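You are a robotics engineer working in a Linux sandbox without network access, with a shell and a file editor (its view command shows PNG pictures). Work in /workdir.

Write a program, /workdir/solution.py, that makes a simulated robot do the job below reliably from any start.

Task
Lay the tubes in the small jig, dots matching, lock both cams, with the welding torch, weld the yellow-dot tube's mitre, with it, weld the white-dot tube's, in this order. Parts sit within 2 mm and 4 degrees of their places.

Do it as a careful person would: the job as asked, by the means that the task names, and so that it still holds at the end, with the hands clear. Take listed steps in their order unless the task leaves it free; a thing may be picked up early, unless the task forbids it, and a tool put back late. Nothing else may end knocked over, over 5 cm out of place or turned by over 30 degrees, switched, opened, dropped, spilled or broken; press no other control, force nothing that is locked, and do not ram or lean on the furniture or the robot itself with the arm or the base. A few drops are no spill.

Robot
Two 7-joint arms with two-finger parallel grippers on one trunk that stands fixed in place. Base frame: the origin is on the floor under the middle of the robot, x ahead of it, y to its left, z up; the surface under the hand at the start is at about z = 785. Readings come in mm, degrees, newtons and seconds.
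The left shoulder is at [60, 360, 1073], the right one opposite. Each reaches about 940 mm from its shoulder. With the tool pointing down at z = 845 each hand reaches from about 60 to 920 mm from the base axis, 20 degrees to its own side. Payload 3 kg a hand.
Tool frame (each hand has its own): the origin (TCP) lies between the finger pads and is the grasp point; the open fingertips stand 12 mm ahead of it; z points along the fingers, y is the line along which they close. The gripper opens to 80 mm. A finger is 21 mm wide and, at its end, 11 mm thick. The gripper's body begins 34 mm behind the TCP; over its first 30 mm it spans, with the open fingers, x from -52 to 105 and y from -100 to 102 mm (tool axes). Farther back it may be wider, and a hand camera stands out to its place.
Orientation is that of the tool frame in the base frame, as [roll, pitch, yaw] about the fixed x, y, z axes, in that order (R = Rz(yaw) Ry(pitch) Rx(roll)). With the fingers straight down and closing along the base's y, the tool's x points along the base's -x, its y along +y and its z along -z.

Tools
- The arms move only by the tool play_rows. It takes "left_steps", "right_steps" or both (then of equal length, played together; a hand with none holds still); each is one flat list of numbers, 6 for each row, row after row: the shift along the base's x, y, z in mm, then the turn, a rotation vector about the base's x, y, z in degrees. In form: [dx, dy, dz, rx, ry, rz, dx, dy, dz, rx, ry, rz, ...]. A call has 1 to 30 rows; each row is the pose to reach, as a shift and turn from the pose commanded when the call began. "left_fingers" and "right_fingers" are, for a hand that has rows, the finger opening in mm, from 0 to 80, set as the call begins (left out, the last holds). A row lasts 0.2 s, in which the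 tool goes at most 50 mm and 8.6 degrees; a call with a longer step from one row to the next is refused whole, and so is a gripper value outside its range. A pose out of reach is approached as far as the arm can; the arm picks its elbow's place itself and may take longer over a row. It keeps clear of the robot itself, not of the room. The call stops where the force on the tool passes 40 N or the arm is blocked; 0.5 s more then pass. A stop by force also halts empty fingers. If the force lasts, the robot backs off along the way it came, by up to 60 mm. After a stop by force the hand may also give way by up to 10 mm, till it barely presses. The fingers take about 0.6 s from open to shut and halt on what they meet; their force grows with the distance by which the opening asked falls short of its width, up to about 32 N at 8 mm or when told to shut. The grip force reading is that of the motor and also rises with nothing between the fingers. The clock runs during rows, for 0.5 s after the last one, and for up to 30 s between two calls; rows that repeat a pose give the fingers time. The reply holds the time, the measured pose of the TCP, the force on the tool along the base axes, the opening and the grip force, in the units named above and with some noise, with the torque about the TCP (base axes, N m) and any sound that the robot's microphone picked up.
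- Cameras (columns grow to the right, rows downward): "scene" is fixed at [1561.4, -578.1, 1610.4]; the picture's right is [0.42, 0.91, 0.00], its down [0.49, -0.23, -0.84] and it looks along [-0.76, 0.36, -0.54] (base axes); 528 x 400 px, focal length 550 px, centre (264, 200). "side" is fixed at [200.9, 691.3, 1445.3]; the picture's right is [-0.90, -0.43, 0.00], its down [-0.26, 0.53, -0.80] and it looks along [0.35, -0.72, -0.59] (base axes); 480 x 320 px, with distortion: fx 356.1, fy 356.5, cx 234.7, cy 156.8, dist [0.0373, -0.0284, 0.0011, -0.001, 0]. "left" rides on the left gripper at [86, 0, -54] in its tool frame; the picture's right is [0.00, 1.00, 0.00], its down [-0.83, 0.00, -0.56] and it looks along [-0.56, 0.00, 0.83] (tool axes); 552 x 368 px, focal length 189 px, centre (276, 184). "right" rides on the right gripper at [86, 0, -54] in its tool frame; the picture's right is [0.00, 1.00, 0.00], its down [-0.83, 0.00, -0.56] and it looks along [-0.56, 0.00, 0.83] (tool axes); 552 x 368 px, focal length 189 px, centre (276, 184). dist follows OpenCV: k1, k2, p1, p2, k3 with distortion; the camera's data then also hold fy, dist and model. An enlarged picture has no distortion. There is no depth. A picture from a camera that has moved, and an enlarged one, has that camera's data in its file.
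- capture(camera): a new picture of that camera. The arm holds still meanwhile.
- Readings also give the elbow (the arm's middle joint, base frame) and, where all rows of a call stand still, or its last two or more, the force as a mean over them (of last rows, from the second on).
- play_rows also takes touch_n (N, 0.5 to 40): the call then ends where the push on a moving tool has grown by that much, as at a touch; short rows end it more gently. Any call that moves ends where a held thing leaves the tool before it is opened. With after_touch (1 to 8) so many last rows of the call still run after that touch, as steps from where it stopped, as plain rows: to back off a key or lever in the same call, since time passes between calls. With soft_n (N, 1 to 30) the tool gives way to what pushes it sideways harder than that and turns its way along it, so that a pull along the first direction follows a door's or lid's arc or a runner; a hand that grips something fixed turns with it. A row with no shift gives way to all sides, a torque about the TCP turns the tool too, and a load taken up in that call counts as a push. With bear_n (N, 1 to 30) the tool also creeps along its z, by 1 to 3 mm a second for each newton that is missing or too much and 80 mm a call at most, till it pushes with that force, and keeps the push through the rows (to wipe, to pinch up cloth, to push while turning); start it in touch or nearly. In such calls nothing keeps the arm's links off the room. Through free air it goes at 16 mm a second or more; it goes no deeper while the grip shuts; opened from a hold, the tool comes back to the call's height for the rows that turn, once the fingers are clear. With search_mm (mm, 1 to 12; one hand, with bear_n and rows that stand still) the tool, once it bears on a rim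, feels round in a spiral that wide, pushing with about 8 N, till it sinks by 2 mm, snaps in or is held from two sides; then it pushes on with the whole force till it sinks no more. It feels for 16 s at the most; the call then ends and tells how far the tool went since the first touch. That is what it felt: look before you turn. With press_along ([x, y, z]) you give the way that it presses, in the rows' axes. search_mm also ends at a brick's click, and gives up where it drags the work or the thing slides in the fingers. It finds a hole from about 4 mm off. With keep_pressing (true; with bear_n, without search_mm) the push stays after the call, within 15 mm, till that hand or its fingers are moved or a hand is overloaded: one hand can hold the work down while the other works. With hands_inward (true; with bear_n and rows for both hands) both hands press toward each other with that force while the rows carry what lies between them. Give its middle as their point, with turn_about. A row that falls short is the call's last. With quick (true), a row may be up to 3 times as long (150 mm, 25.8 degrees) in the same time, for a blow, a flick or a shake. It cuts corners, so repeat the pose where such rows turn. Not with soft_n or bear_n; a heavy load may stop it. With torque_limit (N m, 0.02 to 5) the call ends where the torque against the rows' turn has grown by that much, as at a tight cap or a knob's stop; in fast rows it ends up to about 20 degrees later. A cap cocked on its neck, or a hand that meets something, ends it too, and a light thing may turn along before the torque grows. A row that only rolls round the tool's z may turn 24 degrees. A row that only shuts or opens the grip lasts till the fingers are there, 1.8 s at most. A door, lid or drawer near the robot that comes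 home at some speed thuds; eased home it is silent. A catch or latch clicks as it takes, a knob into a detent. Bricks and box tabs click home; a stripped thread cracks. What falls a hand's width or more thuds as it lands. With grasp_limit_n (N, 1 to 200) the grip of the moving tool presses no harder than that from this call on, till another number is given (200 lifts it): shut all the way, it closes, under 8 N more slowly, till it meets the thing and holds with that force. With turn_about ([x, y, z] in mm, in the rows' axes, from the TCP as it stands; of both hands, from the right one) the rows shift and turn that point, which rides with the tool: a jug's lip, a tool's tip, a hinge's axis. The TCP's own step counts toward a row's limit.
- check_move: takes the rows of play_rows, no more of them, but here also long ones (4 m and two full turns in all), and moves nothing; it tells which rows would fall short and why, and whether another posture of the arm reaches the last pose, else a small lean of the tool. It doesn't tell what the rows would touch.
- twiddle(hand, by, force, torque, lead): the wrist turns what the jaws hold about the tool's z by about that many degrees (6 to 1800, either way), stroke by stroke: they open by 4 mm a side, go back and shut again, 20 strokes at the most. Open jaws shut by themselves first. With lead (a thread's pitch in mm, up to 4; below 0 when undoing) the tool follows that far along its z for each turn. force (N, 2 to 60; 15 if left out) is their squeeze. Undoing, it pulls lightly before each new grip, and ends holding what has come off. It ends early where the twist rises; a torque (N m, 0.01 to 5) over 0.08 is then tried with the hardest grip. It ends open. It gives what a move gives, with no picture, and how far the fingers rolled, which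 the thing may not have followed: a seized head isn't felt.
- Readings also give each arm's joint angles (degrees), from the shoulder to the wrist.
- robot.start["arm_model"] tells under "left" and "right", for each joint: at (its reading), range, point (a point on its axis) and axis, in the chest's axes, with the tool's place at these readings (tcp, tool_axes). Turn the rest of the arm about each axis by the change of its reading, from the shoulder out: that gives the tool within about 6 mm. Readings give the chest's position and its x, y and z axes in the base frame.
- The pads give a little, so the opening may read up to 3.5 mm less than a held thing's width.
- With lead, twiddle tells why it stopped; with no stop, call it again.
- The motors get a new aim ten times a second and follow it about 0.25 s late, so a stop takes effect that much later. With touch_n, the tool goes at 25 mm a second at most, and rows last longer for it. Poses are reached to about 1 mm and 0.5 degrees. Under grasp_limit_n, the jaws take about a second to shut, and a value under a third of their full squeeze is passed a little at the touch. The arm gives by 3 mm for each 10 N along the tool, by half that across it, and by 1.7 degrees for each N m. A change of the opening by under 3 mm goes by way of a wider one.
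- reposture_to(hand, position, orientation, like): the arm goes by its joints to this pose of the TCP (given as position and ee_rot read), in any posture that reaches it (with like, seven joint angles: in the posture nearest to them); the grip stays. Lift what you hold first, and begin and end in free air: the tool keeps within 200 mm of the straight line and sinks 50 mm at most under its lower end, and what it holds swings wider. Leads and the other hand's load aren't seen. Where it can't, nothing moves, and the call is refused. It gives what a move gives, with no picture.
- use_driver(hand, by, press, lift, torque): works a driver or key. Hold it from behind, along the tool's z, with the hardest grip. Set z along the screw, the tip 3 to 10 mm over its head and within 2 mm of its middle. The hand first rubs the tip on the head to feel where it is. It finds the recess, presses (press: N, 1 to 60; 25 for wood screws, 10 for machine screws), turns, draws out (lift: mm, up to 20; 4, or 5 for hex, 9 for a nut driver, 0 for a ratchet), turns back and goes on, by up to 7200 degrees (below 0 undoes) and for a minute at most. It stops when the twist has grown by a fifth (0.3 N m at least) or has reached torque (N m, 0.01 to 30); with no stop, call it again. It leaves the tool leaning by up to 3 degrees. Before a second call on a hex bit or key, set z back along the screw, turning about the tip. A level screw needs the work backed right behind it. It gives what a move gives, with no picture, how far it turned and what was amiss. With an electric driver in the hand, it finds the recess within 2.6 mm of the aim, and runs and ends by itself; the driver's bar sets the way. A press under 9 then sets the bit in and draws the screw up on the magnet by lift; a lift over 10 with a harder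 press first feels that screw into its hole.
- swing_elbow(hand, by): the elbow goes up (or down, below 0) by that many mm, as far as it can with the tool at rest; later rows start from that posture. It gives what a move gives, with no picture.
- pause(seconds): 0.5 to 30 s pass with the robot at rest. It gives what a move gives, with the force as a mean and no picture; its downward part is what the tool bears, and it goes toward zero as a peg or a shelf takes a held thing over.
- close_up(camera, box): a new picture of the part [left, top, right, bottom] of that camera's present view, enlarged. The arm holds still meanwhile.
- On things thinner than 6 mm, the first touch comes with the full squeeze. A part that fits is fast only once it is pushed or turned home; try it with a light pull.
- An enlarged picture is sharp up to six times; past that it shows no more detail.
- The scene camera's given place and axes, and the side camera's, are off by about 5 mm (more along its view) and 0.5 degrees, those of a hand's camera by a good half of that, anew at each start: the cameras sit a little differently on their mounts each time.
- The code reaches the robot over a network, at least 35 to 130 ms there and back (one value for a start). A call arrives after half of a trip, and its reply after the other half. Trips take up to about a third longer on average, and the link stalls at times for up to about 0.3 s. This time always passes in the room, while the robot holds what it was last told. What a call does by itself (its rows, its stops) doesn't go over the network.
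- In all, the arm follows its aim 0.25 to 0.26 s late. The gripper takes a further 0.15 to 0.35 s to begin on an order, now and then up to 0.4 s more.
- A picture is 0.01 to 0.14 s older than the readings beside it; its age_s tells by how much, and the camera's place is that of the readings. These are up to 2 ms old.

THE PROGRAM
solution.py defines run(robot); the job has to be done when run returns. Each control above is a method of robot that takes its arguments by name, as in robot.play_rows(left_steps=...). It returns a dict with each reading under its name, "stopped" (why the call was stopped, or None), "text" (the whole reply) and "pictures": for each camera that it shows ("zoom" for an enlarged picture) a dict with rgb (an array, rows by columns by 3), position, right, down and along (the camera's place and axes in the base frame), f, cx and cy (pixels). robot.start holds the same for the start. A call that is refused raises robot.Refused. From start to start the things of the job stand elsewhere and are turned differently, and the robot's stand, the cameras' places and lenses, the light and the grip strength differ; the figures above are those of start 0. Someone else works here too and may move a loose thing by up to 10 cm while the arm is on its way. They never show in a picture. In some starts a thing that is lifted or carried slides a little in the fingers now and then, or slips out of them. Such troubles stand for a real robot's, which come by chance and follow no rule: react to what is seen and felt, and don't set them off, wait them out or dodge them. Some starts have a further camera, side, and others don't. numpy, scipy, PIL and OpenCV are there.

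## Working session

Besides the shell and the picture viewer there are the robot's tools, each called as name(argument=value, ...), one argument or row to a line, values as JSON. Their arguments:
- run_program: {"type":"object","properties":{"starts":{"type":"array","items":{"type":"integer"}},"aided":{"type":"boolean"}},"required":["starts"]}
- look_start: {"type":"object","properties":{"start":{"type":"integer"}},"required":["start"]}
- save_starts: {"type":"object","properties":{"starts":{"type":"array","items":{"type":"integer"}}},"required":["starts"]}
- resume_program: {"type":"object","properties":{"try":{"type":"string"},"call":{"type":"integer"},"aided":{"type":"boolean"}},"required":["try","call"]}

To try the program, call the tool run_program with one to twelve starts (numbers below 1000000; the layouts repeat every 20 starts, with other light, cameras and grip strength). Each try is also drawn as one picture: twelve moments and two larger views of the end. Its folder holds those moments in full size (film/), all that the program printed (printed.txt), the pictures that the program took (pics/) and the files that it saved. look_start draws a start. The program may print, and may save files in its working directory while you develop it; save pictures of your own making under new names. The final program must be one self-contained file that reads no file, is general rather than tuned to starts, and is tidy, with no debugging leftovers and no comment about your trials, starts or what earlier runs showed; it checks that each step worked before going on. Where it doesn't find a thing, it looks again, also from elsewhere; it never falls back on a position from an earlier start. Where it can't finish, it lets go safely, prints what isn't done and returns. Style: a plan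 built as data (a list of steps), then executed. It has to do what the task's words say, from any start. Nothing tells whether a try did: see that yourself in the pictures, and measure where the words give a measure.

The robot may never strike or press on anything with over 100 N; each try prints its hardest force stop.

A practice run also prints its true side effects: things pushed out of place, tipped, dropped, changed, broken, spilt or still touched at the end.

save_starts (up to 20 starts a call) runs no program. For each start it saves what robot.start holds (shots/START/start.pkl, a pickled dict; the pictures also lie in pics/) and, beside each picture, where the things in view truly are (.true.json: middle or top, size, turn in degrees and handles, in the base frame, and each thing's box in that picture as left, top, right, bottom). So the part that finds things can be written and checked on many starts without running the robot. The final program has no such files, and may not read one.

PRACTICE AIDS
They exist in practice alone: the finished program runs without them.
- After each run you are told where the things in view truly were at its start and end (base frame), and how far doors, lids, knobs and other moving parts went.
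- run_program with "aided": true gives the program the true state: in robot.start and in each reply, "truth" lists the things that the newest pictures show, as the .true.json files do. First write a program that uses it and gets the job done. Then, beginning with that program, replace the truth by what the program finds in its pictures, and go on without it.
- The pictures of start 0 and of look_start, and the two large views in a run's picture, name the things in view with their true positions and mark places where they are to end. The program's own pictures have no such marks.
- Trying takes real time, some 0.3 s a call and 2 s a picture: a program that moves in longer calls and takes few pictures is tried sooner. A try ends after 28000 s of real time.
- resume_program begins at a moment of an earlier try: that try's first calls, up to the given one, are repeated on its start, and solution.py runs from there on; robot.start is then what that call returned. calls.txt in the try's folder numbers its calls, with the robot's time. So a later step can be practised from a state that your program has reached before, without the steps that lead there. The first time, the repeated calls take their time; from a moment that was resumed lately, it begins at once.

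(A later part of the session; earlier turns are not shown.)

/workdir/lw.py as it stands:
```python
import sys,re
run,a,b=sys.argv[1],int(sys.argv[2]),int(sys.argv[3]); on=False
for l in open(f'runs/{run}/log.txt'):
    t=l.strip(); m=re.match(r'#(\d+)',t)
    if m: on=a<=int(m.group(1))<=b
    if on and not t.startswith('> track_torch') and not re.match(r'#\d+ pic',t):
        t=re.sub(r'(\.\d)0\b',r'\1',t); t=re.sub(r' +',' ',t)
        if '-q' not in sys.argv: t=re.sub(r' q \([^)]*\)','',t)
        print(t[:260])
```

run_program(
  starts=[13,1,23,6,8,15,16,19],
  aided=true,
)

```text
start 13: the program ran to its end; ended at 446 s after 214 calls; force stops 0; side effects: none; picture: runs/033_start13/film.png
truly, at the start (base frame, mm): mitred bar middle [474.0, 243.0, 797.0], turned -85.0 degrees; yellow-dot tube middle [541.0, 296.0, 797.0], turned 5.0 degrees; white-dot tube middle [489.0, 378.0, 797.0], turned 31.0 degrees; welding torch middle [533.0, -293.0, 801.0], turned -1.0 degrees; angle bracket middle [737.0, 0.0, 804.0], turned -90.0 degrees; fillet base plate middle [720.0, 0.0, 787.0], turned -90.0 degrees; near frame rail middle [896.0, 42.0, 869.0], turned -90.0 degrees; white cam lever middle [620.0, 110.0, 811.0], turned to 90.0 degrees (shut 0.0, open 90.0); near clamp handle middle [951.0, -231.0, 950.0], turned to -0.0 degrees (shut 0.0, open 60.0); near clamp arm middle [919.0, -231.0, 900.0], turned to 1.3 degrees (shut 0.0, open 85.0); yellow cam lever middle [510.0, 110.0, 811.0], turned to 90.0 degrees (shut 0.0, open 90.0); channel offcut middle [760.0, 129.0, 810.0], turned -90.0 degrees; torch trigger middle [543.0, -273.0, 802.0], turned to -0.0 degrees (shut 0.0, open 8.0); torch cable middle [904.0, -282.0, 861.0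]; channel offcut middle [760.0, 206.0, 810.0], turned -92.0 degrees; butt joint plate middle [714.0, 440.0, 787.0], turned -90.0 degrees
truly, at the end (base frame, mm): mitred bar middle [565.0, -37.0, 807.0], turned -90.0 degrees; yellow-dot tube middle [497.0, 21.0, 807.0], turned -90.0 degrees; white-dot tube middle [633.0, 20.0, 807.0], turned -90.0 degrees; welding torch middle [533.0, -293.0, 801.0], turned -1.0 degrees; gas nozzle middle [417.0, -415.0, 800.0], turned -1.0 degrees; torch trigger middle [543.0, -273.0, 802.0], turned to -0.0 degrees (shut 0.0, open 8.0); butt joint plate middle [714.0, 440.0, 787.0], turned -90.0 degrees; butt joint plate middle [766.0, 440.0, 787.0], turned -90.0 degrees; tube offcut middle [788.0, -570.0, 800.0], turned -35.0 degrees; box section offcut middle [780.0, 642.0, 812.0], turned 0.0 degrees; channel offcut middle [760.0, 206.0, 810.0], turned -92.0 degrees; first ram pusher middle [902.0, -416.0, 877.0], slid to 21.7 (shut 0.0, open 25.0); tube offcut middle [785.0, -640.0, 800.0], turned -25.0 degrees; wire speed dial middle [666.0, -824.0, 1004.0], turned to 120.0 degrees (shut 0.0, open 240.0); yellow cam lever middle [510.0, 110.0, 811.0], turned to 90.0 degrees (shut 0.0, open 90.0); white cam lever middle [620.0, 110.0, 811.0], turned to 89.7 degrees (shut 0.0, open 90.0)
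truly, parts that move: white cam lever turns from 0 (shut) to 90 (open) degrees: 90 at the start, 89.7 to 90 on the way, 89.7 at the end; near clamp handle turns from 0 (shut) to 60 (open) degrees: -0 at the start, -0 to -0 on the way, -0 at the end; near clamp arm turns from 0 (shut) to 85 (open) degrees: 1.3 at the start, 1.3 to 1.3 on the way, 1.3 at the end; yellow cam lever turns from 0 (shut) to 90 (open) degrees: 90 at the start, 90 to 90 on the way, 90 at the end; torch trigger turns from 0 (shut) to 8 (open) degrees: -0 at the start, -0 to -0 on the way, -0 at the end; first ram pusher slides from 0 (shut) to 25 (open) mm: 21.7 at the start, 21.7 to 21.7 on the way, 21.7 at the end; wire speed dial turns from 0 (shut) to 240 (open) degrees: 120 at the start, 120 to 120 on the way, 120 at the end
The job is done.

start 1: the program ran to its end; ended at 421 s after 194 calls; force stops 1, the hardest at 45 N; side effects: none; picture: runs/033_start1/film.png
truly, at the start (base frame, mm): mitred bar middle [435.0, 112.0, 797.0], turned -89.0 degrees; yellow-dot tube middle [464.0, 188.0, 797.0], turned -10.0 degrees; white-dot tube middle [350.0, 308.0, 797.0], turned 63.0 degrees; welding torch middle [436.0, -430.0, 800.0], turned -3.0 degrees; near frame rail middle [795.0, -58.0, 869.0], turned -90.0 degrees; angle bracket middle [637.0, -100.0, 804.0], turned -90.0 degrees; fillet base plate middle [620.0, -100.0, 787.0], turned -90.0 degrees; near clamp handle middle [851.0, -331.0, 950.0], turned to -0.0 degrees (shut 0.0, open 60.0); near clamp arm middle [819.0, -331.0, 900.0], turned to 1.3 degrees (shut 0.0, open 85.0); channel offcut middle [660.0, 29.0, 810.0], turned -90.0 degrees; torch cable middle [531.0, -333.0, 822.0]; white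 cam lever middle [520.0, 10.0, 811.0], turned to 90.0 degrees (shut 0.0, open 90.0); butt joint plate middle [614.0, 340.0, 787.0], turned -90.0 degrees; channel offcut middle [660.0, 106.0, 810.0], turned -92.0 degrees; yellow cam lever middle [410.0, 10.0, 811.0], turned to 90.0 degrees (shut 0.0, open 90.0); butt joint plate middle [666.0, 340.0, 787.0], turned -90.0 degrees
truly, at the end (base frame, mm): mitred bar middle [465.0, -138.0, 807.0], turned -90.0 degrees; yellow-dot tube middle [397.0, -80.0, 807.0], turned -90.0 degrees; white-dot tube middle [532.0, -79.0, 807.0], turned -90.0 degrees; welding torch middle [439.0, -432.0, 798.0], turned -1.0 degrees; torch cable middle [487.0, -366.0, 823.0]; torch trigger middle [449.0, -413.0, 800.0], turned to -0.0 degrees (shut 0.0, open 8.0); butt joint plate middle [614.0, 340.0, 787.0], turned -90.0 degrees; box section offcut middle [680.0, 542.0, 812.0], turned 0.0 degrees; butt joint plate middle [666.0, 340.0, 787.0], turned -90.0 degrees; first ram pusher middle [802.0, -516.0, 877.0], slid to 21.7 (shut 0.0, open 25.0); near clamp arm middle [819.0, -331.0, 900.0], turned to 1.3 degrees (shut 0.0, open 85.0); square tube middle [814.0, 511.0, 865.0], turned 0.0 degrees; near clamp handle middle [851.0, -331.0, 950.0], turned to -0.0 degrees (shut 0.0, open 60.0); square tube middle [817.0, 533.0, 865.0], turned 0.0 degrees; gas nozzle middle [323.0, -553.0, 795.0], turned -1.0 degrees; square tube middle [820.0, 554.0, 865.0], turned 0.0 degrees
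truly, parts that move: near clamp handle turns from 0 (shut) to 60 (open) degrees: -0 at the start, -0 to -0 on the way, -0 at the end; near clamp arm turns from 0 (shut) to 85 (open) degrees: 1.3 at the start, 1.3 to 1.3 on the way, 1.3 at the end; white cam lever turns from 0 (shut) to 90 (open) degrees: 90 at the start, 90 to 90 on the way, 90 at the end; yellow cam lever turns from 0 (shut) to 90 (open) degrees: 90 at the start, 90 to 90 on the way, 90 at the end; torch trigger turns from 0 (shut) to 8 (open) degrees: -0 at the start, -0 to -0 on the way, -0 at the end; first ram pusher slides from 0 (shut) to 25 (open) mm: 21.7 at the start, 21.7 to 21.7 on the way, 21.7 at the end
The job is done.

start 23: the program ran to its end; ended at 435 s after 221 calls; force stops 0; side effects: none; picture: runs/033_start23/film.png
truly, at the start (base frame, mm): mitred bar middle [680.0, 133.0, 797.0], turned -114.0 degrees; yellow-dot tube middle [576.0, 53.0, 797.0], turned -177.0 degrees; white-dot tube middle [631.0, 307.0, 797.0], turned -77.0 degrees; welding torch middle [641.0, -416.0, 801.0], turned -4.0 degrees; yellow cam lever middle [610.0, -40.0, 811.0], turned to 90.0 degrees (shut 0.0, open 90.0); white cam lever middle [720.0, -40.0, 811.0], turned to 90.0 degrees (shut 0.0, open 90.0); butt joint plate middle [814.0, 290.0, 787.0], turned -90.0 degrees
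truly, at the end (base frame, mm): mitred bar middle [664.0, -187.0, 807.0], turned -90.0 degrees; yellow-dot tube middle [597.0, -129.0, 807.0], turned -90.0 degrees; white-dot tube middle [732.0, -127.0, 807.0], turned -90.0 degrees; welding torch middle [641.0, -416.0, 801.0], turned -4.0 degrees; gas nozzle middle [519.0, -531.0, 800.0], turned -4.0 degrees; torch trigger middle [652.0, -396.0, 802.0], turned to -0.0 degrees (shut 0.0, open 8.0); butt joint plate middle [814.0, 290.0, 787.0], turned -90.0 degrees; box section offcut middle [880.0, 492.0, 812.0], turned 0.0 degrees; butt joint plate middle [866.0, 290.0, 787.0], turned -90.0 degrees
truly, parts that move: yellow cam lever turns from 0 (shut) to 90 (open) degrees: 90 at the start, 90 to 90 on the way, 90 at the end; white cam lever turns from 0 (shut) to 90 (open) degrees: 90 at the start, 90 to 90 on the way, 90 at the end; torch trigger turns from 0 (shut) to 8 (open) degrees: -0 at the start, -0 to -0 on the way, -0 at the end; near clamp arm turns from 0 (shut) to 85 (open) degrees: 1.3 at the start, 1.3 to 1.3 on the way, 1.3 at the end; near clamp handle turns from 0 (shut) to 60 (open) degrees: -0 at the start, -0 to -0 on the way, -0 at the end
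The job is done.

start 6: the program ran to its end; ended at 777 s after 352 calls; force stops 0; side effects: none; picture: runs/033_start6/film.png
truly, at the start (base frame, mm): mitred bar middle [616.0, 75.0, 797.0], turned -74.0 degrees; yellow-dot tube middle [667.0, 166.0, 797.0], turned 17.0 degrees; white-dot tube middle [632.0, 292.0, 797.0], turned -43.0 degrees; welding torch middle [627.0, -468.0, 801.0], turned 0.0 degrees; torch trigger middle [636.0, -448.0, 802.0], turned to -0.0 degrees (shut 0.0, open 8.0); yellow cam lever middle [610.0, -40.0, 811.0], turned to 90.0 degrees (shut 0.0, open 90.0); white cam lever middle [720.0, -40.0, 811.0], turned to 90.0 degrees (shut 0.0, open 90.0)
truly, at the end (base frame, mm): mitred bar middle [665.0, -187.0, 807.0], turned -90.0 degrees; yellow-dot tube middle [597.0, -129.0, 807.0], turned -90.0 degrees; white-dot tube middle [732.0, -128.0, 807.0], turned -90.0 degrees; welding torch middle [627.0, -468.0, 801.0], turned 0.0 degrees; torch trigger middle [636.0, -448.0, 802.0], turned to -0.0 degrees (shut 0.0, open 8.0); gas nozzle middle [514.0, -592.0, 800.0], turned 0.0 degrees; butt joint plate middle [814.0, 290.0, 787.0], turned -90.0 degrees; box section offcut middle [880.0, 492.0, 812.0], turned 0.0 degrees; butt joint plate middle [866.0, 290.0, 787.0], turned -90.0 degrees
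truly, parts that move: torch trigger turns from 0 (shut) to 8 (open) degrees: -0 at the start, -0 to -0 on the way, -0 at the end; yellow cam lever turns from 0 (shut) to 90 (open) degrees: 90 at the start, 90 to 90 on the way, 90 at the end; white cam lever turns from 0 (shut) to 90 (open) degrees: 90 at the start, 90 to 90 on the way, 90 at the end; near clamp arm turns from 0 (shut) to 85 (open) degrees: 1.3 at the start, 1.3 to 1.3 on the way, 1.3 at the end; near clamp handle turns from 0 (shut) to 60 (open) degrees: -0 at the start, -0 to -0 on the way, -0 at the end
The job is done.

start 8: the program ran to its end; ended at 243 s after 127 calls; force stops 0; side effects: none; picture: runs/033_start8/film.png
truly, at the start (base frame, mm): mitred bar middle [509.0, 140.0, 797.0], turned 88.0 degrees; yellow-dot tube middle [496.0, 240.0, 797.0], turned -28.0 degrees; white-dot tube middle [570.0, 345.0, 797.0], turned -3.0 degrees; welding torch middle [541.0, -394.0, 801.0], turned -2.0 degrees; yellow cam lever middle [510.0, 10.0, 811.0], turned to 90.0 degrees (shut 0.0, open 90.0); butt joint plate middle [714.0, 340.0, 787.0], turned -90.0 degrees; torch trigger middle [551.0, -374.0, 802.0], turned to -0.0 degrees (shut 0.0, open 8.0); white cam lever middle [620.0, 10.0, 811.0], turned to 90.0 degrees (shut 0.0, open 90.0); butt joint plate middle [766.0, 340.0, 787.0], turned -90.0 degrees; angle bracket middle [737.0, -100.0, 804.0], turned -90.0 degrees; fillet base plate middle [720.0, -100.0, 787.0], turned -90.0 degrees; channel offcut middle [760.0, 106.0, 810.0], turned -92.0 degrees
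truly, at the end (base frame, mm): mitred bar middle [565.0, -138.0, 807.0], turned -90.0 degrees; yellow-dot tube middle [497.0, -79.0, 807.0], turned -90.0 degrees; white-dot tube middle [633.0, -79.0, 807.0], turned -90.0 degrees; welding torch middle [541.0, -394.0, 801.0], turned -2.0 degrees; torch trigger middle [551.0, -374.0, 802.0], turned to -0.0 degrees (shut 0.0, open 8.0); gas nozzle middle [422.0, -513.0, 800.0], turned -2.0 degrees; butt joint plate middle [714.0, 340.0, 787.0], turned -90.0 degrees; box section offcut middle [780.0, 542.0, 812.0], turned 0.0 degrees; butt joint plate middle [766.0, 340.0, 787.0], turned -90.0 degrees; torch cable middle [884.0, -402.0, 855.0]; first ram pusher middle [902.0, -516.0, 877.0], slid to 21.7 (shut 0.0, open 25.0); tube offcut middle [788.0, -670.0, 800.0], turned -35.0 degrees; near clamp arm middle [919.0, -331.0, 900.0], turned to 1.3 degrees (shut 0.0, open 85.0); square tube middle [914.0, 511.0, 865.0], turned 0.0 degrees; square tube middle [917.0, 533.0, 865.0], turned 0.0 degrees; near clamp handle middle [951.0, -331.0, 950.0], turned to -0.0 degrees (shut 0.0, open 60.0)
truly, parts that move: yellow cam lever turns from 0 (shut) to 90 (open) degrees: 90 at the start, 90 to 90 on the way, 90 at the end; torch trigger turns from 0 (shut) to 8 (open) degrees: -0 at the start, -0 to -0 on the way, -0 at the end; white cam lever turns from 0 (shut) to 90 (open) degrees: 90 at the start, 90 to 90 on the way, 90 at the end; near clamp arm turns from 0 (shut) to 85 (open) degrees: 1.3 at the start, 1.3 to 1.3 on the way, 1.3 at the end; first ram pusher slides from 0 (shut) to 25 (open) mm: 21.7 at the start, 21.7 to 21.7 on the way, 21.7 at the end; near clamp handle turns from 0 (shut) to 60 (open) degrees: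 -0 at the start, -0 to -0 on the way, -0 at the end
The job is done.

start 15: the program ran to its end; ended at 481 s after 233 calls; force stops 0; side effects: none; picture: runs/033_start15/film.png
truly, at the start (base frame, mm): mitred bar middle [541.0, 216.0, 797.0], turned 117.0 degrees; yellow-dot tube middle [632.0, 310.0, 797.0], turned -172.0 degrees; white-dot tube middle [550.0, 415.0, 797.0], turned -38.0 degrees; welding torch middle [585.0, -348.0, 801.0], turned 2.0 degrees; yellow cam lever middle [560.0, 60.0, 811.0], turned to 90.0 degrees (shut 0.0, open 90.0); butt joint plate middle [764.0, 390.0, 787.0], turned -90.0 degrees; torch trigger middle [594.0, -328.0, 801.0], turned to -0.0 degrees (shut 0.0, open 8.0); white cam lever middle [670.0, 60.0, 811.0], turned to 90.0 degrees (shut 0.0, open 90.0); butt joint plate middle [816.0, 390.0, 787.0], turned -90.0 degrees; angle bracket middle [787.0, -50.0, 804.0], turned -90.0 degrees; fillet base plate middle [770.0, -50.0, 787.0], turned -90.0 degrees
truly, at the end (base frame, mm): mitred bar middle [615.0, -88.0, 807.0], turned -90.0 degrees; yellow-dot tube middle [548.0, -29.0, 807.0], turned -90.0 degrees; white-dot tube middle [683.0, -28.0, 807.0], turned -90.0 degrees; welding torch middle [585.0, -348.0, 801.0], turned 2.0 degrees; gas nozzle middle [475.0, -475.0, 800.0], turned 2.0 degrees; torch trigger middle [594.0, -328.0, 801.0], turned to -0.0 degrees (shut 0.0, open 8.0); butt joint plate middle [764.0, 390.0, 787.0], turned -90.0 degrees; butt joint plate middle [816.0, 390.0, 787.0], turned -90.0 degrees; box section offcut middle [830.0, 592.0, 812.0], turned 0.0 degrees; tube offcut middle [838.0, -620.0, 800.0], turned -35.0 degrees; first ram pusher middle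 [952.0, -466.0, 877.0], slid to 21.7 (shut 0.0, open 25.0)
truly, parts that move: yellow cam lever turns from 0 (shut) to 90 (open) degrees: 90 at the start, 89.6 to 90 on the way, 89.9 at the end; torch trigger turns from 0 (shut) to 8 (open) degrees: -0 at the start, -0 to -0 on the way, -0 at the end; white cam lever turns from 0 (shut) to 90 (open) degrees: 90 at the start, 90 to 90 on the way, 90 at the end; near clamp arm turns from 0 (shut) to 85 (open) degrees: 1.3 at the start, 1.3 to 1.3 on the way, 1.3 at the end; first ram pusher slides from 0 (shut) to 25 (open) mm: 21.7 at the start, 21.7 to 21.7 on the way, 21.7 at the end; near clamp handle turns from 0 (shut) to 60 (open) degrees: -0 at the start, -0 to -0 on the way, -0 at the end
The job is done.

start 16: the program ran to its end; ended at 574 s after 262 calls; force stops 0; side effects: none; picture: runs/033_start16/film.png
truly, at the start (base frame, mm): mitred bar middle [537.0, 234.0, 797.0], turned -93.0 degrees; yellow-dot tube middle [494.0, 314.0, 797.0], turned 22.0 degrees; white-dot tube middle [516.0, 455.0, 797.0], turned 25.0 degrees; welding torch middle [531.0, -260.0, 802.0], turned -2.0 degrees; yellow cam lever middle [510.0, 110.0, 811.0], turned to 90.0 degrees (shut 0.0, open 90.0); white cam lever middle [620.0, 110.0, 811.0], turned to 90.0 degrees (shut 0.0, open 90.0); angle bracket middle [737.0, 0.0, 804.0], turned -90.0 degrees; butt joint plate middle [714.0, 440.0, 787.0], turned -90.0 degrees; fillet base plate middle [720.0, 0.0, 787.0], turned -90.0 degrees; torch trigger middle [541.0, -240.0, 802.0], turned to -0.0 degrees (shut 0.0, open 8.0); channel offcut middle [760.0, 129.0, 810.0], turned -90.0 degrees; butt joint plate middle [766.0, 440.0,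 787.0], turned -90.0 degrees
truly, at the end (base frame, mm): mitred bar middle [565.0, -37.0, 807.0], turned -90.0 degrees; yellow-dot tube middle [498.0, 22.0, 807.0], turned -90.0 degrees; white-dot tube middle [633.0, 22.0, 807.0], turned -90.0 degrees; welding torch middle [531.0, -260.0, 802.0], turned -2.0 degrees; gas nozzle middle [413.0, -380.0, 802.0], turned -2.0 degrees; butt joint plate middle [714.0, 440.0, 787.0], turned -90.0 degrees; torch trigger middle [541.0, -240.0, 802.0], turned to -0.0 degrees (shut 0.0, open 8.0); butt joint plate middle [766.0, 440.0, 787.0], turned -90.0 degrees; tube offcut middle [788.0, -570.0, 800.0], turned -35.0 degrees; box section offcut middle [780.0, 642.0, 812.0], turned 0.0 degrees; channel offcut middle [760.0, 206.0, 810.0], turned -92.0 degrees; torch cable middle [865.0, -331.0, 852.0]; first ram pusher middle [902.0, -416.0, 877.0], slid to 21.7 (shut 0.0, open 25.0); tube offcut middle [785.0, -640.0, 800.0], turned -25.0 degrees; wire speed dial middle [666.0, -824.0, 1004.0], turned to 120.0 degrees (shut 0.0, open 240.0); yellow cam lever middle [510.0, 110.0, 811.0], turned to 90.0 degrees (shut 0.0, open 90.0)
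truly, parts that move: yellow cam lever turns from 0 (shut) to 90 (open) degrees: 90 at the start, 90 to 90 on the way, 90 at the end; white cam lever turns from 0 (shut) to 90 (open) degrees: 90 at the start, 90 to 90 on the way, 90 at the end; torch trigger turns from 0 (shut) to 8 (open) degrees: -0 at the start, -0 to -0 on the way, -0 at the end; near clamp arm turns from 0 (shut) to 85 (open) degrees: 1.3 at the start, 1.3 to 1.3 on the way, 1.3 at the end; first ram pusher slides from 0 (shut) to 25 (open) mm: 21.7 at the start, 21.7 to 21.7 on the way, 21.7 at the end; wire speed dial turns from 0 (shut) to 240 (open) degrees: 120 at the start, 120 to 120 on the way, 120 at the end
The job is done.

start 19: the program ran to its end; ended at 547 s after 254 calls; force stops 0; side effects: none; picture: runs/033_start19/film.png
truly, at the start (base frame, mm): mitred bar middle [626.0, 255.0, 797.0], turned -91.0 degrees; yellow-dot tube middle [621.0, 503.0, 797.0], turned 16.0 degrees; white-dot tube middle [631.0, 336.0, 797.0], turned -8.0 degrees; welding torch middle [586.0, -300.0, 801.0], turned -2.0 degrees; torch trigger middle [596.0, -280.0, 801.0], turned to -0.0 degrees (shut 0.0, open 8.0); yellow cam lever middle [560.0, 110.0, 811.0], turned to 90.0 degrees (shut 0.0, open 90.0); white cam lever middle [670.0, 110.0, 811.0], turned to 90.0 degrees (shut 0.0, open 90.0); angle bracket middle [787.0, 0.0, 804.0], turned -90.0 degrees; fillet base plate middle [770.0, 0.0, 787.0], turned -90.0 degrees
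truly, at the end (base frame, mm): mitred bar middle [615.0, -36.0, 807.0], turned -90.0 degrees; yellow-dot tube middle [548.0, 22.0, 807.0], turned -90.0 degrees; white-dot tube middle [683.0, 22.0, 807.0], turned -90.0 degrees; welding torch middle [586.0, -300.0, 801.0], turned -2.0 degrees; gas nozzle middle [467.0, -419.0, 799.0], turned -2.0 degrees; torch trigger middle [596.0, -280.0, 801.0], turned to -0.0 degrees (shut 0.0, open 8.0); butt joint plate middle [764.0, 440.0, 787.0], turned -90.0 degrees; butt joint plate middle [816.0, 440.0, 787.0], turned -90.0 degrees; yellow cam lever middle [560.0, 110.0, 811.0], turned to 90.0 degrees (shut 0.0, open 90.0); tube offcut middle [838.0, -570.0, 800.0], turned -35.0 degrees; wire speed dial middle [716.0, -824.0, 1004.0], turned to 120.0 degrees (shut 0.0, open 240.0); box section offcut middle [830.0, 642.0, 812.0], turned 0.0 degrees; channel offcut middle [810.0, 206.0, 810.0], turned -92.0 degrees; white cam lever middle [670.0, 110.0, 811.0], turned to 90.0 degrees (shut 0.0, open 90.0); wire feed button middle [702.0, -830.0, 938.0], slid to -0.0 (shut 0.0, open 3.0); tube offcut middle [835.0, -640.0, 800.0], turned -25.0 degrees
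truly, parts that move: torch trigger turns from 0 (shut) to 8 (open) degrees: -0 at the start, -0 to -0 on the way, -0 at the end; yellow cam lever turns from 0 (shut) to 90 (open) degrees: 90 at the start, 90 to 90 on the way, 90 at the end; white cam lever turns from 0 (shut) to 90 (open) degrees: 90 at the start, 90 to 90 on the way, 90 at the end; near clamp arm turns from 0 (shut) to 85 (open) degrees: 1.3 at the start, 1.3 to 1.3 on the way, 1.3 at the end; wire speed dial turns from 0 (shut) to 240 (open) degrees: 120 at the start, 120 to 120 on the way, 120 at the end; spool door catch turns from 0 (shut) to 90 (open) degrees: -0 at the start, -0 to -0 on the way, -0 at the end; first ram pusher slides from 0 (shut) to 25 (open) mm: 21.7 at the start, 21.7 to 21.7 on the way, 21.7 at the end; wire feed button slides from 0 (shut) to 3 (open) mm: -0 at the start, -0 to -0 on the way, -0 at the end
The job is done.
```

```bash
cd /workdir; python3 ev.py '033_*' | cut -c1-700
```

```text
== 033_start1 The job is done.
 #59 drop; is_seated:red!; F red err [-0.5 0.5 0.4] tilt 0/0 q 0.59; pick:red!; F red err [-0.6 -0.3 0.6] tilt 2/0 q 0.64; #89 rearrange; #99 bear_along; F red err [ 0.0 -1.2 0.3] tilt 4/0 q 0.61; [lay:red]
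; [lay:yellow]
; [lay:white]
; real s 624.39
== 033_start13 The job is done.
 [lay:red]
; [lay:yellow]
; #101 drop; is_seated:white!; F white err [1.0 0.6 1.3 ] tilt 8/6 q 0.58; #124 drop; is_seated:white!; F white err [0.7 1.3 1.3] tilt 76/19 q 0.50; #137 rearrange; #140 set_down; #144 bear_along; F white err [ 0.2 -0.6 0.3] tilt 91/90 q 0.60; #162 rearrange; #167 set_down; #172 bear_along; [lay:white]
; real s 445.13
== 033_start15 The job is done.
 #49 drop; is_seated:red!; F red err [-0.4 0.8 0.2] tilt 88/91 q 0.58; #62 rearrange; #67 set_down; #72 bear_along; pick:red!; [lay:red]
; #135 drop; is_seated:yellow!; F yellow err [-1.6 0.3 1.6] tilt 18/19 q 0.61; #148 rearrange; #151 set_down; #176 drop; is_seated:yellow!; [lay:yellow]
; [lay:white]
; real s 460.29
== 033_start16 The job is done.
 [lay:red]
; #65 SLIP; seat:yellow!; is_seated:yellow!; F yellow err [0.4 0.6 1.6 ] tilt 176/180 q 0.69; #78 rearrange; #81 set_down; #85 bear_along; F yellow err [1.3 1.0 2.2 ] tilt 94/90 q 0.60; #104 rearrange; #107 set_down; #111 bear_along; [lay:yellow]
; pick:white!; #172 drop; is_seated:white!; #196 SLIP; seat:white!; is_seated:white!; F white err [0.7 0.9 0.9] tilt 88/90 q 0.62; #210 rearrange; #214 set_down; #219 bear_along; [lay:white]
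; real s 528.04
== 033_start19 The job is done.
 [lay:red]
; pick:yellow!; #81 drop; is_seated:yellow!; F yellow err [-0.7 0.2 1.2] tilt 179/180 q 0.62; #94 rearrange; #97 set_down; #101 bear_along; F yellow err [-0.9 -0.4 0.4] tilt 89/90 q 0.58; #119 rearrange; #124 set_down; #128 bear_along; [lay:yellow]
; #175 drop; is_seated:white!; #198 drop; is_seated:white!; F white err [ 0.3 -0.5 0.0] tilt 16/23 q 0.62; #211 rearrange; #214 set_down; set_down:white!; [lay:white]
; real s 509.08
== 033_start23 The job is done.
 [lay:red]
; #66 SLIP; seat:yellow!; is_seated:yellow!; F yellow err [-0.0 0.7 1.3] tilt 90/90 q 0.58; #79 rearrange; #82 set_down; #86 bear_along; [lay:yellow]
; #136 drop; is_seated:white!; #159 drop; is_seated:white!; F white err [-0.2 0.1 1.9] tilt 90/91 q 0.63; #172 rearrange; #175 set_down; #179 bear_along; [lay:white]
; real s 403.75
== 033_start6 The job is done.
 #46 drop; is_seated:red!; F red err [ 0.7 1.2 -1. ] tilt 1/0 q 0.57; #70 drop; is_seated:red!; F red err [ 0.2 0.9 -0.6] tilt 90/90 q 0.62; #84 rearrange; #87 set_down; #88 SLIP; set_down:red!; F red err [ 1.4 0.3 -0.3] tilt 89/90 q 0.59; #100 rearrange; #110 set_down; #115 bear_along; #143 drop; is_seated:red!; pick:red!; seat:red!; #200 set_down; is_seated:red!; F red err [ 2.5 -0.5 -2.2] tilt 5/0 q 0.65; #252 SLIP; seat:red!; is_seated:red!; F red err [ 2.1 -0.3 -2.5] tilt 7/0 q 0.65; #266 rearrange; #268 reach; #269 reach; #272 set_down; [lay:red]
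; [lay:yellow]
; [lay:white]
; real s 770.68
== 033_start8 The job is done.
 #49 drop; is_seated:red!; F red err [ 0.7 -0.2 -0.2] tilt 1/0 q 0.63; [lay:red]
; [lay:yellow]
; [lay:white]
; real s 240.02
```

```bash
cd /workdir && grep -n "stopped" runs/033_start1/log.txt | grep -v "as much as was asked" | sed -E 's/ +/ /g' | cut -c1-400; python3 lw.py 033_start1 70 118 | cut -c1-200
```

```text
121: #79 174.70 play (l 2 (444.40 39.50 850.90) F (-0.90 4.70 4.30) T [-0.17 -0.01 0.02] gap 37.00 q (2 17 35 137 -20 28 -126)) !! stopped in row 2 (left hand): the force on the tool passed its limit at 45 N (the readings are from after the stop); the commanded pose is now the measured one
#71 143.2 play (l 24 (411.0 -103.5 1102.7) F (-0.2 0.0 -0.5) T [-0.02 0.02 -0.01] gap 35.4)
= search_part None
= search_part None
= search_part None
= search_fallen <[442.4 40.5 807.5] [ 0.3 -0.1 0.4]>
true red err [-0.58 0.53 0.49] tilt 0/0 q 0.59
< survey:red <[442.4 40.5 807.5] [ 0.3 -0.1 0.4]>
< find_part:red <[442.4 40.5 807.5] [ 0.3 -0.1 0.4]>
> lay_from:red
> pick_part:red
> choose_grip:red
< choose_grip:red <[ 0. 0. 11.5] [180. 0. -0.]>
#74 166.9 play (l 21 (427.5 -20.3 987.2) F (0.2 -0.9 0.1) T [ 0. 0.02 -0. ] gap 35.4)
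#75 171.5 play (l 20 (442.7 39.4 854.0) F (0.9 0.3 1.0) T [-0.01 0.01 0.02] gap 35.4)
= sight_part <[441.9 40.3 807.5] [ 0.4 -0.1 0. ]>
#78 173.9 play (l 2 (443.1 39.2 849.8) F (-9.5 6.8 28.7) T [-0.71 -0.06 0.15] gap 34.3)
#79 174.7 play (l 2 (444.4 39.5 850.9) F (-0.9 4.7 4.3) T [-0.17 -0.01 0.02] gap 37.0) !! stopped in row 2 (left hand): the force on the tool passed its limit at 45 N (the readings are from after the 
#80 175.7 play (l 7 (444.0 39.0 851.4) F (-0.3 1.7 2.5) T [-0.05 0.02 -0.03] gap 34.3) !! stopped in row 2 (left hand): the force on the tool changed by as much as was asked; the commanded pose now li
< pick_part:red None
< lay_from:red False
> find_part:red
> survey:red
#81 178.3 play (l 10 (502.8 62.6 1096.9) F (-0.2 -0.5 0.4) T [-0.01 -0. -0.03] gap 34.3)
#84 183.3 play (l 16 (443.9 132.0 1090.5) F (0.1 -0.3 0.3) T [ 0.01 -0.01 -0. ] gap 34.3)
#87 189.8 play (l 24 (394.2 21.9 1100.1) F (-0.3 0.0 0.1) T [-0.02 -0.02 0.02] gap 34.3)
= search_part <[441.2 36.7 797.5] [0. 0. 0.4]>
true red err [-1.8 -3.34 -9.5 ] tilt 0/0 q 0.43
= search_part <[463.5 187.9 797.5] [ 0. 0. -9.9]>
true yellow err [-0.46 -0.14 0.5 ] tilt 0/0 q 0.63
= search_part None
= search_fallen <[442.3 39.6 807.6] [-1.9 -0. 0.7]>
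true red err [-0.68 -0.38 0.61] tilt 2/0 q 0.64
< survey:red <[442.3 39.6 807.6] [-1.9 -0. 0.7]>
< find_part:red <[442.3 39.6 807.6] [-1.9 -0. 0.7]>
> rearrange:red
#90 211.1 play (l 2 (394.3 22.0 1100.0) F (-0.1 -0.3 0.8) T [0.01 0.01 0.02] gap 34.3)
#91 214.0 repo (l 0 (394.6 21.5 1099.8) F (0.7 0.4 0.4) T [-0.02 -0.02 0. ] gap 34.3)
#92 218.8 play (l 21 (421.4 31.8 986.4) F (-0.2 0.4 -0.3) T [ 0.01 -0.02 -0.02] gap 37.1)
#93 223.4 play (l 20 (444.0 39.5 857.6) F (0.4 0.6 0.7) T [0.01 0.01 0.01] gap 37.1)
#94 224.8 play (l 8 (443.0 41.2 851.4) F (0.1 1.0 1.9) T [-0.01 0.02 0. ] gap 36.9) !! stopped in row 4 (left hand): the force on the tool changed by as much as was asked; the commanded pose now lies 
#95 226.7 play (l 7 (412.0 39.1 858.2) F (0.0 0.7 0.2) T [ 0.01 0. -0.02] gap 37.1)
#96 229.0 play (l 8 (412.9 37.7 828.7) F (0.7 0.5 -0.1) T [ 0. -0.01 0.01] gap 37.1) !! stopped in row 8 (left hand): the force on the tool changed by as much as was asked; the commanded pose now lies
#97 231.2 play (l 8 (471.8 40.8 859.5) F (0.3 0.3 0.0) T [0.01 0.02 0.01] gap 37.1)
#98 232.6 play (l 9 (472.2 40.8 851.3) F (0.6 0.9 2.2) T [-0.06 0.02 0. ] gap 37.2) !! stopped in row 4 (left hand): the force on the tool changed by as much as was asked; the commanded pose now lies 
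#99 233.8 play (l 3 (470.0 39.6 892.0) F (-0.6 -1.4 1.1) T [ 0.01 0.02 -0.04] gap 37.2)
> drag_clear:red
> bear_along
#100 234.9 play (l 3 (443.0 41.9 863.9) F (0.4 -0.1 -0.2) T [ 0. -0.02 -0.02] gap 37.2)
#101 236.9 play (l 4 (442.9 41.8 863.8) F (-0.3 0.1 0.1) T [0.03 0. 0.02] gap 0.4)
#102 237.9 play (l 2 (440.1 39.4 837.3) F (0.5 0.6 -0.4) T [-0.02 0.06 -0.07] gap 0.4)
#103 238.9 play (l 2 (444.3 39.8 837.5) F (0.9 0.3 0.2) T [-0.01 -0.01 -0.01] gap 0.4)
#104 239.9 play (l 2 (442.7 38.7 838.4) F (0.3 1.4 1.2) T [-0. 0.01 -0. ] gap 0.4)
#105 241.7 play (l 7 (443.9 38.8 833.6) F (-0.6 1.8 0.9) T [-0.01 0.06 -0.01] gap 0.4) !! stopped in row 6 (left hand): the force on the tool changed by as much as was asked; the commanded pose now li
#106 246.6 play (l 22 (443.7 67.1 831.9) F (-1.0 -2.5 5.5) T [-0.08 0.05 -0.02] gap 0.4)
#107 247.8 play (l 3 (442.1 75.6 868.2) F (-1.1 -0.2 0.2) T [-0.02 -0.04 0.03] gap 0.4)
< bear_along None
< drag_clear:red None
< rearrange:red None
> find_part:red
> survey:red
#108 250.4 play (l 10 (505.1 92.5 1098.0) F (0.4 0.3 -0.4) T [-0.03 0.01 0. ] gap 0.4)
#111 255.4 play (l 16 (443.2 159.1 1091.1) F (0.7 0.1 0.7) T [-0. 0. -0.01] gap 0.4)
#114 261.9 play (l 24 (395.4 52.0 1100.7) F (0.4 -0.2 -0.6) T [ 0.01 0.01 -0. ] gap 0.4)
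= search_part None
= search_part <[463.2 188.1 797.5] [ 0. 0. -9.5]>
true yellow err [-0.85 0.05 0.5 ] tilt 0/0 q 0.61
= search_part <[349.8 308.1 797.5] [ 0. 0. 62.9]>
true white err [-0.18 0.14 0.5 ] tilt 0/0 q 0.47
= search_fallen <[443.1 67.8 807.4] [-3.6 -1. -1. ]>
true red err [ 0.06 -1.22 0.38] tilt 4/0 q 0.61
< survey:red <[443.1 67.8 807.4] [-3.6 -1. -1. ]>
< find_part:red <[443.1 67.8 807.4] [-3.6 -1. -1. ]>
> lay_from:red
> pick_part:red
> choose_grip:red
< choose_grip:red <[ 0. 0. 11.5] [180. 0. 180.]>
#117 286.0 play (l 10 (440.9 69.2 850.5) F (-0.1 -0.4 0.4) T [-0.01 0.03 -0.01] gap 35.0)
```

```bash
cd /workdir && python3 lw.py 033_start6 160 206 | cut -c1-170 | grep -v "search_part None"
```

```text
#160 378.6 play (l 19 (691.2 76.0 987.8) F (0.1 0.0 0.1) T [ 0.03 -0.01 0.01] gap 34.6)
#161 383.0 play (l 19 (725.5 87.1 1087.7) F (0.0 0.2 0.3) T [-0. 0.01 -0.01] gap 34.6)
#164 387.7 play (l 15 (663.6 155.1 1080.2) F (0.1 0.1 0.0) T [0.01 0.03 0.03] gap 34.6)
#167 394.2 play (l 24 (617.9 48.0 1090.4) F (0.0 0.2 -0.3) T [-0.02 0. 0.01] gap 34.6)
= search_part <[731.1 138.7 797.5] [ 0. 0. -178.7]>
true red err [2.13 0.71 0.5 ] tilt 0/0 q 0.64
= search_part <[667.7 176.4 797.5] [0. 0. 9.]>
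true yellow err [0.68 1.38 0.5 ] tilt 0/0 q 0.62
= search_part <[632. 293. 797.5] [ 0. 0. -42.1]>
true white err [-0.03 1.05 0.5 ] tilt 0/0 q 0.45
< survey:red <[731.1 138.7 797.5] [ 0. 0. -178.7]>
< find_part:red <[731.1 138.7 797.5] [ 0. 0. -178.7]>
> lay_from:red
> pick_part:red
> choose_grip:red
< choose_grip:red <[ 0. 0. 11.5] [180. -14. -0.]>
#170 403.1 play (l 12 (729.8 139.3 841.5) F (0.6 0.3 -1.0) T [ 0.04 -0.04 0.02] gap 34.6)
= sight_part <[730.5 138.5 797.5] [ 0. 0. -178.1]>
#173 405.4 play (l 2 (730.0 138.4 829.4) F (-0.4 0.0 0.4) T [-0. -0.03 0.01] gap 34.6)
#174 406.4 play (l 2 (730.9 138.5 828.4) F (-0.1 -0.4 0.5) T [-0.03 -0. -0.05] gap 34.6)
#175 407.4 play (l 2 (730.9 138.5 828.4) F (0.6 -0.9 -0.1) T [ 0.01 -0.01 0.01] gap 34.6)
#176 408.8 play (l 4 (731.1 137.8 809.1) F (0.1 0.4 -0.1) T [-0.02 -0. 0. ] gap 34.6)
#177 410.5 play (l 4 (731.2 137.8 809.0) F (0.3 -0.4 -0.2) T [-0.01 0.05 0.05] gap 24.7)
< pick_part:red <[-0.7 0.8 11.5] [-179.7 -13.9 -0.1]>
> seat_part:red
#178 415.1 play (l 20 (701.1 -16.1 871.8) F (-0.1 0.2 -1.5) T [ 0.04 0.02 -0. ] gap 24.7)
#179 419.5 play (l 19 (665.4 -184.4 869.2) F (-0.4 -0.4 -0.5) T [ 0.01 -0.01 0. ] gap 24.7)
> look_at_grip:red
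< look_at_grip:red <[-1.5 -0.4 11.6] [-179.3 -13.5 -0.1]>
#182 423.3 play (l 8 (664.2 -184.9 838.7) F (0.4 -0.6 -1.1) T [ 0. 0.03 -0.02] gap 24.7)
#183 424.3 play (l 2 (664.2 -186.0 839.1) F (0.7 0.6 -1.3) T [-0.02 -0. -0.07] gap 24.7)
#184 425.3 play (l 2 (664.3 -184.8 838.6) F (-0.2 -0.6 -1.6) T [0.03 0.02 0.02] gap 24.7)
#185 427.6 play (l 8 (662.8 -186.5 823.4) F (-2.6 0.4 1.7) T [-0.01 0.03 -0.07] gap 24.7) !! stopped in row 8 (left hand): the force on the tool changed by as much as was
#186 429.3 play (l 6 (667.3 -182.9 871.0) F (-0.4 -0.9 -1.6) T [ 0. -0.04 0. ] gap 24.7)
> look_at_grip:red
< look_at_grip:red <[-0.6 -0. 12.2] [-178.4 -12.8 -0.9]>
#189 433.1 play (l 8 (666.2 -186.5 839.4) F (-0.9 0.3 -1.6) T [ 0.01 0.02 -0.02] gap 24.7)
#190 434.0 play (l 2 (665.2 -186.6 839.0) F (0.2 -0.4 -1.6) T [ 0.01 -0.04 -0.05] gap 24.7)
#191 435.0 play (l 2 (666.2 -186.6 839.6) F (0.0 -0.3 -1.4) T [ 0.04 -0.01 -0. ] gap 24.7)
#192 437.4 play (l 8 (665.4 -187.3 823.8) F (0.2 -0.3 -0.5) T [-0.02 0.01 0. ] gap 24.7) !! stopped in row 8 (left hand): the force on the tool changed by as much as was 
#193 439.2 play (l 6 (666.2 -183.6 870.8) F (-0.2 0.3 -2.0) T [0.01 0.05 0.01] gap 24.7)
> look_at_grip:red
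< look_at_grip:red <[-1.4 -0.1 12. ] [-177.6 -11.9 -0.8]>
#196 443.1 play (l 8 (664.3 -183.2 838.4) F (-1.0 0.9 -1.6) T [0.05 0.01 0. ] gap 24.7)
#197 444.1 play (l 2 (663.7 -184.4 838.8) F (0.9 -0.1 -2.1) T [-0. -0.02 0.01] gap 24.7)
#198 445.0 play (l 2 (664.8 -184.0 839.4) F (-0.5 -0.1 -1.2) T [ 0.01 0.02 -0.01] gap 24.7)
#199 447.3 play (l 8 (665.7 -184.9 824.7) F (-0.6 -0.3 -1.2) T [ 0.01 0.11 -0.03] gap 24.7) !! stopped in row 8 (left hand): the force on the tool changed by as much as w
#200 449.1 play (l 6 (664.7 -183.8 870.0) F (-0.2 -0.2 -0.8) T [-0. 0.01 -0. ] gap 24.7)
< seat_part:red False
> set_down:red
#201 454.1 play (l 21 (615.4 94.4 832.9) F (0.2 -0.3 -1.6) T [-0.02 0.02 -0.01] gap 24.7)
#202 456.6 play (l 10 (615.1 91.4 808.5) F (1.5 1.1 2.9) T [-0.04 -0.27 0.03] gap 24.7)
> let_go
#203 458.8 play (l 4 (615.2 91.2 808.5) F (-0.9 0.7 -0.2) T [ 0.01 0.01 -0.01] gap 34.4)
#204 460.4 play (l 5 (614.3 91.7 840.5) F (-0.4 -0.5 0.1) T [0. 0. 0.] gap 34.4)
< let_go None
< set_down:red <[615.5 92.3 797. ] [0. 0. 0.1]>
> restore_parts
> stray_parts
< stray_parts ()
< restore_parts None
< lay_from:red False
> find_part:red
> survey:red
#205 463.4 play (l 12 (675.3 114.7 1099.3) F (0.3 0.4 0.2) T [-0.01 -0. 0.01] gap 34.4)
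```

```bash
cd /workdir && cat > t29.py <<'E'
import glob,re,sys
for r in sorted(glob.glob('runs/'+sys.argv[1])):
    L=[re.sub(r' +',' ',l.strip()) for l in open(r+'/log.txt')]
    jig=None
    for i,l in enumerate(L):
        if l.startswith('= calibrate') and '<[' in l: jig=[float(x) for x in re.findall(r'-?\d+\.?\d*',l[l.index('<['):])]
        if l.startswith('< look_at_grip:'+sys.argv[2]):
            g=l.split(' ',2)[2]
            for m in L[i+1:i+6]:
                if re.search(r'\(l 8 ',m) and float(re.search(r'\(l 8 \(([^)]*)\)',m).group(1).split()[2])<832:
                    p=[float(x) for x in re.search(r'\(l 8 \(([^)]*)\)',m).group(1).split()]
                    print(r[5:],g,'%.1f %.1f %.1f'%(p[0]-jig[0],p[1]-jig[1],p[2]-jig[2]),re.search(r'F \([^)]*\) T \[[^]]*\]',m).group(0),'STOP' if 'stopped' in m else ''); break
E
python3 t29.py '03[23]*' red
```

```text
032_start1 <[ 1.3 0.3 10.5] [179.9 -2.1 179.7]> 1.3 2.0 23.9 F (-2.40 1.40 2.50) T [-0. -0.25 -0.02] 
032_start10 <[-0.1 0.4 11.8] [-179.3 -0.3 0.3]> 0.5 1.8 24.6 F (-1.10 1.50 4.10) T [-0.05 -0.24 -0.01] 
032_start13 <[ 2.1 -0. 8.3] [ 179.6 -0.7 -179.7]> 2.7 2.5 22.3 F (-1.00 0.90 1.30) T [-0.05 -0.04 0.06] STOP
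032_start14 <[-1.1 0.3 9.3] [-178.8 -0.2 0.2]> -0.2 2.2 23.3 F (-0.40 1.20 5.00) T [-0.06 -0.17 0.06] 
032_start23 <[ 3. 0.1 10.5] [179.6 13.8 179.5]> 3.7 2.3 23.7 F (-0.80 1.50 4.80) T [ 0.01 0.04 -0.02] 
032_start46 <[ 1.7 -0.5 9.3] [178.8 13.6 179.3]> 1.2 0.7 22.4 F (-0.30 0.90 4.20) T [ 0.07 -0.22 -0.11] 
032_start62 <[-1.9 -0. 10.3] [-179.2 -0.6 0.3]> -1.9 1.8 23.8 F (-0.60 1.70 3.70) T [-0.03 -0.05 -0.01] 
032_start65 <[-2.3 0.7 10.5] [-179.7 -0.3 -0.4]> -2.2 2.9 24.2 F (0.80 0.10 3.30) T [-0.03 -0.1 -0.01] 
033_start1 <[ 0.9 0.8 11.9] [-179.6 0.8 -179.7]> 0.6 3.6 25.1 F (0.20 1.30 4.70) T [ 0.04 -0.1 -0.01] 
033_start13 <[ 1. -1.1 12.2] [-180. -9.8 179.3]> 1.7 1.6 30.5 F (0.30 0.10 0.60) T [ 0.02 -0.11 -0.01] STOP
033_start13 <[ 1.1 -0.5 13.4] [ 179.1 -6.3 -179.8]> 2.9 0.2 29.8 F (3.50 -1.50 6.40) T [ 0.15 0.06 -0.24] 
033_start13 <[ 3.1 -0.4 11.6] [ 178. -3.4 -179.7]> 2.8 1.4 25.5 F (0.80 1.30 4.30) T [ 0.04 -0.14 -0.01] 
033_start15 <[-0.7 0. 10. ] [-179.8 -0.1 0. ]> -1.2 2.3 23.8 F (-1.20 0.90 5.80) T [ 0.08 -0.04 -0.01] 
033_start16 <[ 1.3 -0.1 10.3] [ 178.6 -0.7 -180. ]> 1.5 1.9 24.3 F (-2.00 1.90 6.20) T [ 0.05 -0.18 -0.04] 
033_start19 <[ 2. -0.2 9.9] [179.8 -0.5 179.8]> 2.3 2.0 23.3 F (-3.00 0.40 3.40) T [ 0.05 -0.36 -0.04] 
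033_start23 <[ 1.7 0.1 15.1] [-179.9 12.9 -179.6]> 2.3 1.4 27.5 F (0.80 1.50 4.50) T [-0.03 -0.03 0.02] 
033_start6 <[-1.5 -0.4 11.6] [-179.3 -13.5 -0.1]> -3.4 1.1 28.9 F (-2.60 0.40 1.70) T [-0.01 0.03 -0.07] STOP
033_start6 <[-0.6 -0. 12.2] [-178.4 -12.8 -0.9]> -0.8 0.3 29.3 F (0.20 -0.30 -0.50) T [-0.02 0.01 0. ] STOP
033_start6 <[-1.4 -0.1 12. ] [-177.6 -11.9 -0.8]> -0.5 2.7 30.2 F (-0.60 -0.30 -1.20) T [ 0.01 0.11 -0.03] STOP
033_start6 <[ 2.8 -0.2 11.5] [179.7 13.5 180. ]> 2.0 1.9 25.5 F (-0.30 0.20 3.80) T [ 0.07 -0.12 0.03] 
033_start6 <[-0.9 -0.1 11.9] [179.7 -14. 0.4]> -0.5 2.5 25.3 F (-0.10 1.00 2.70) T [ 0.05 -0.03 -0.01] 
033_start8 <[-0. 0.3 10.3] [179.9 -0.9 0.4]> 0.1 2.3 23.6 F (-1.40 0.40 3.40) T [ 0.05 -0.15 0. ] 
```

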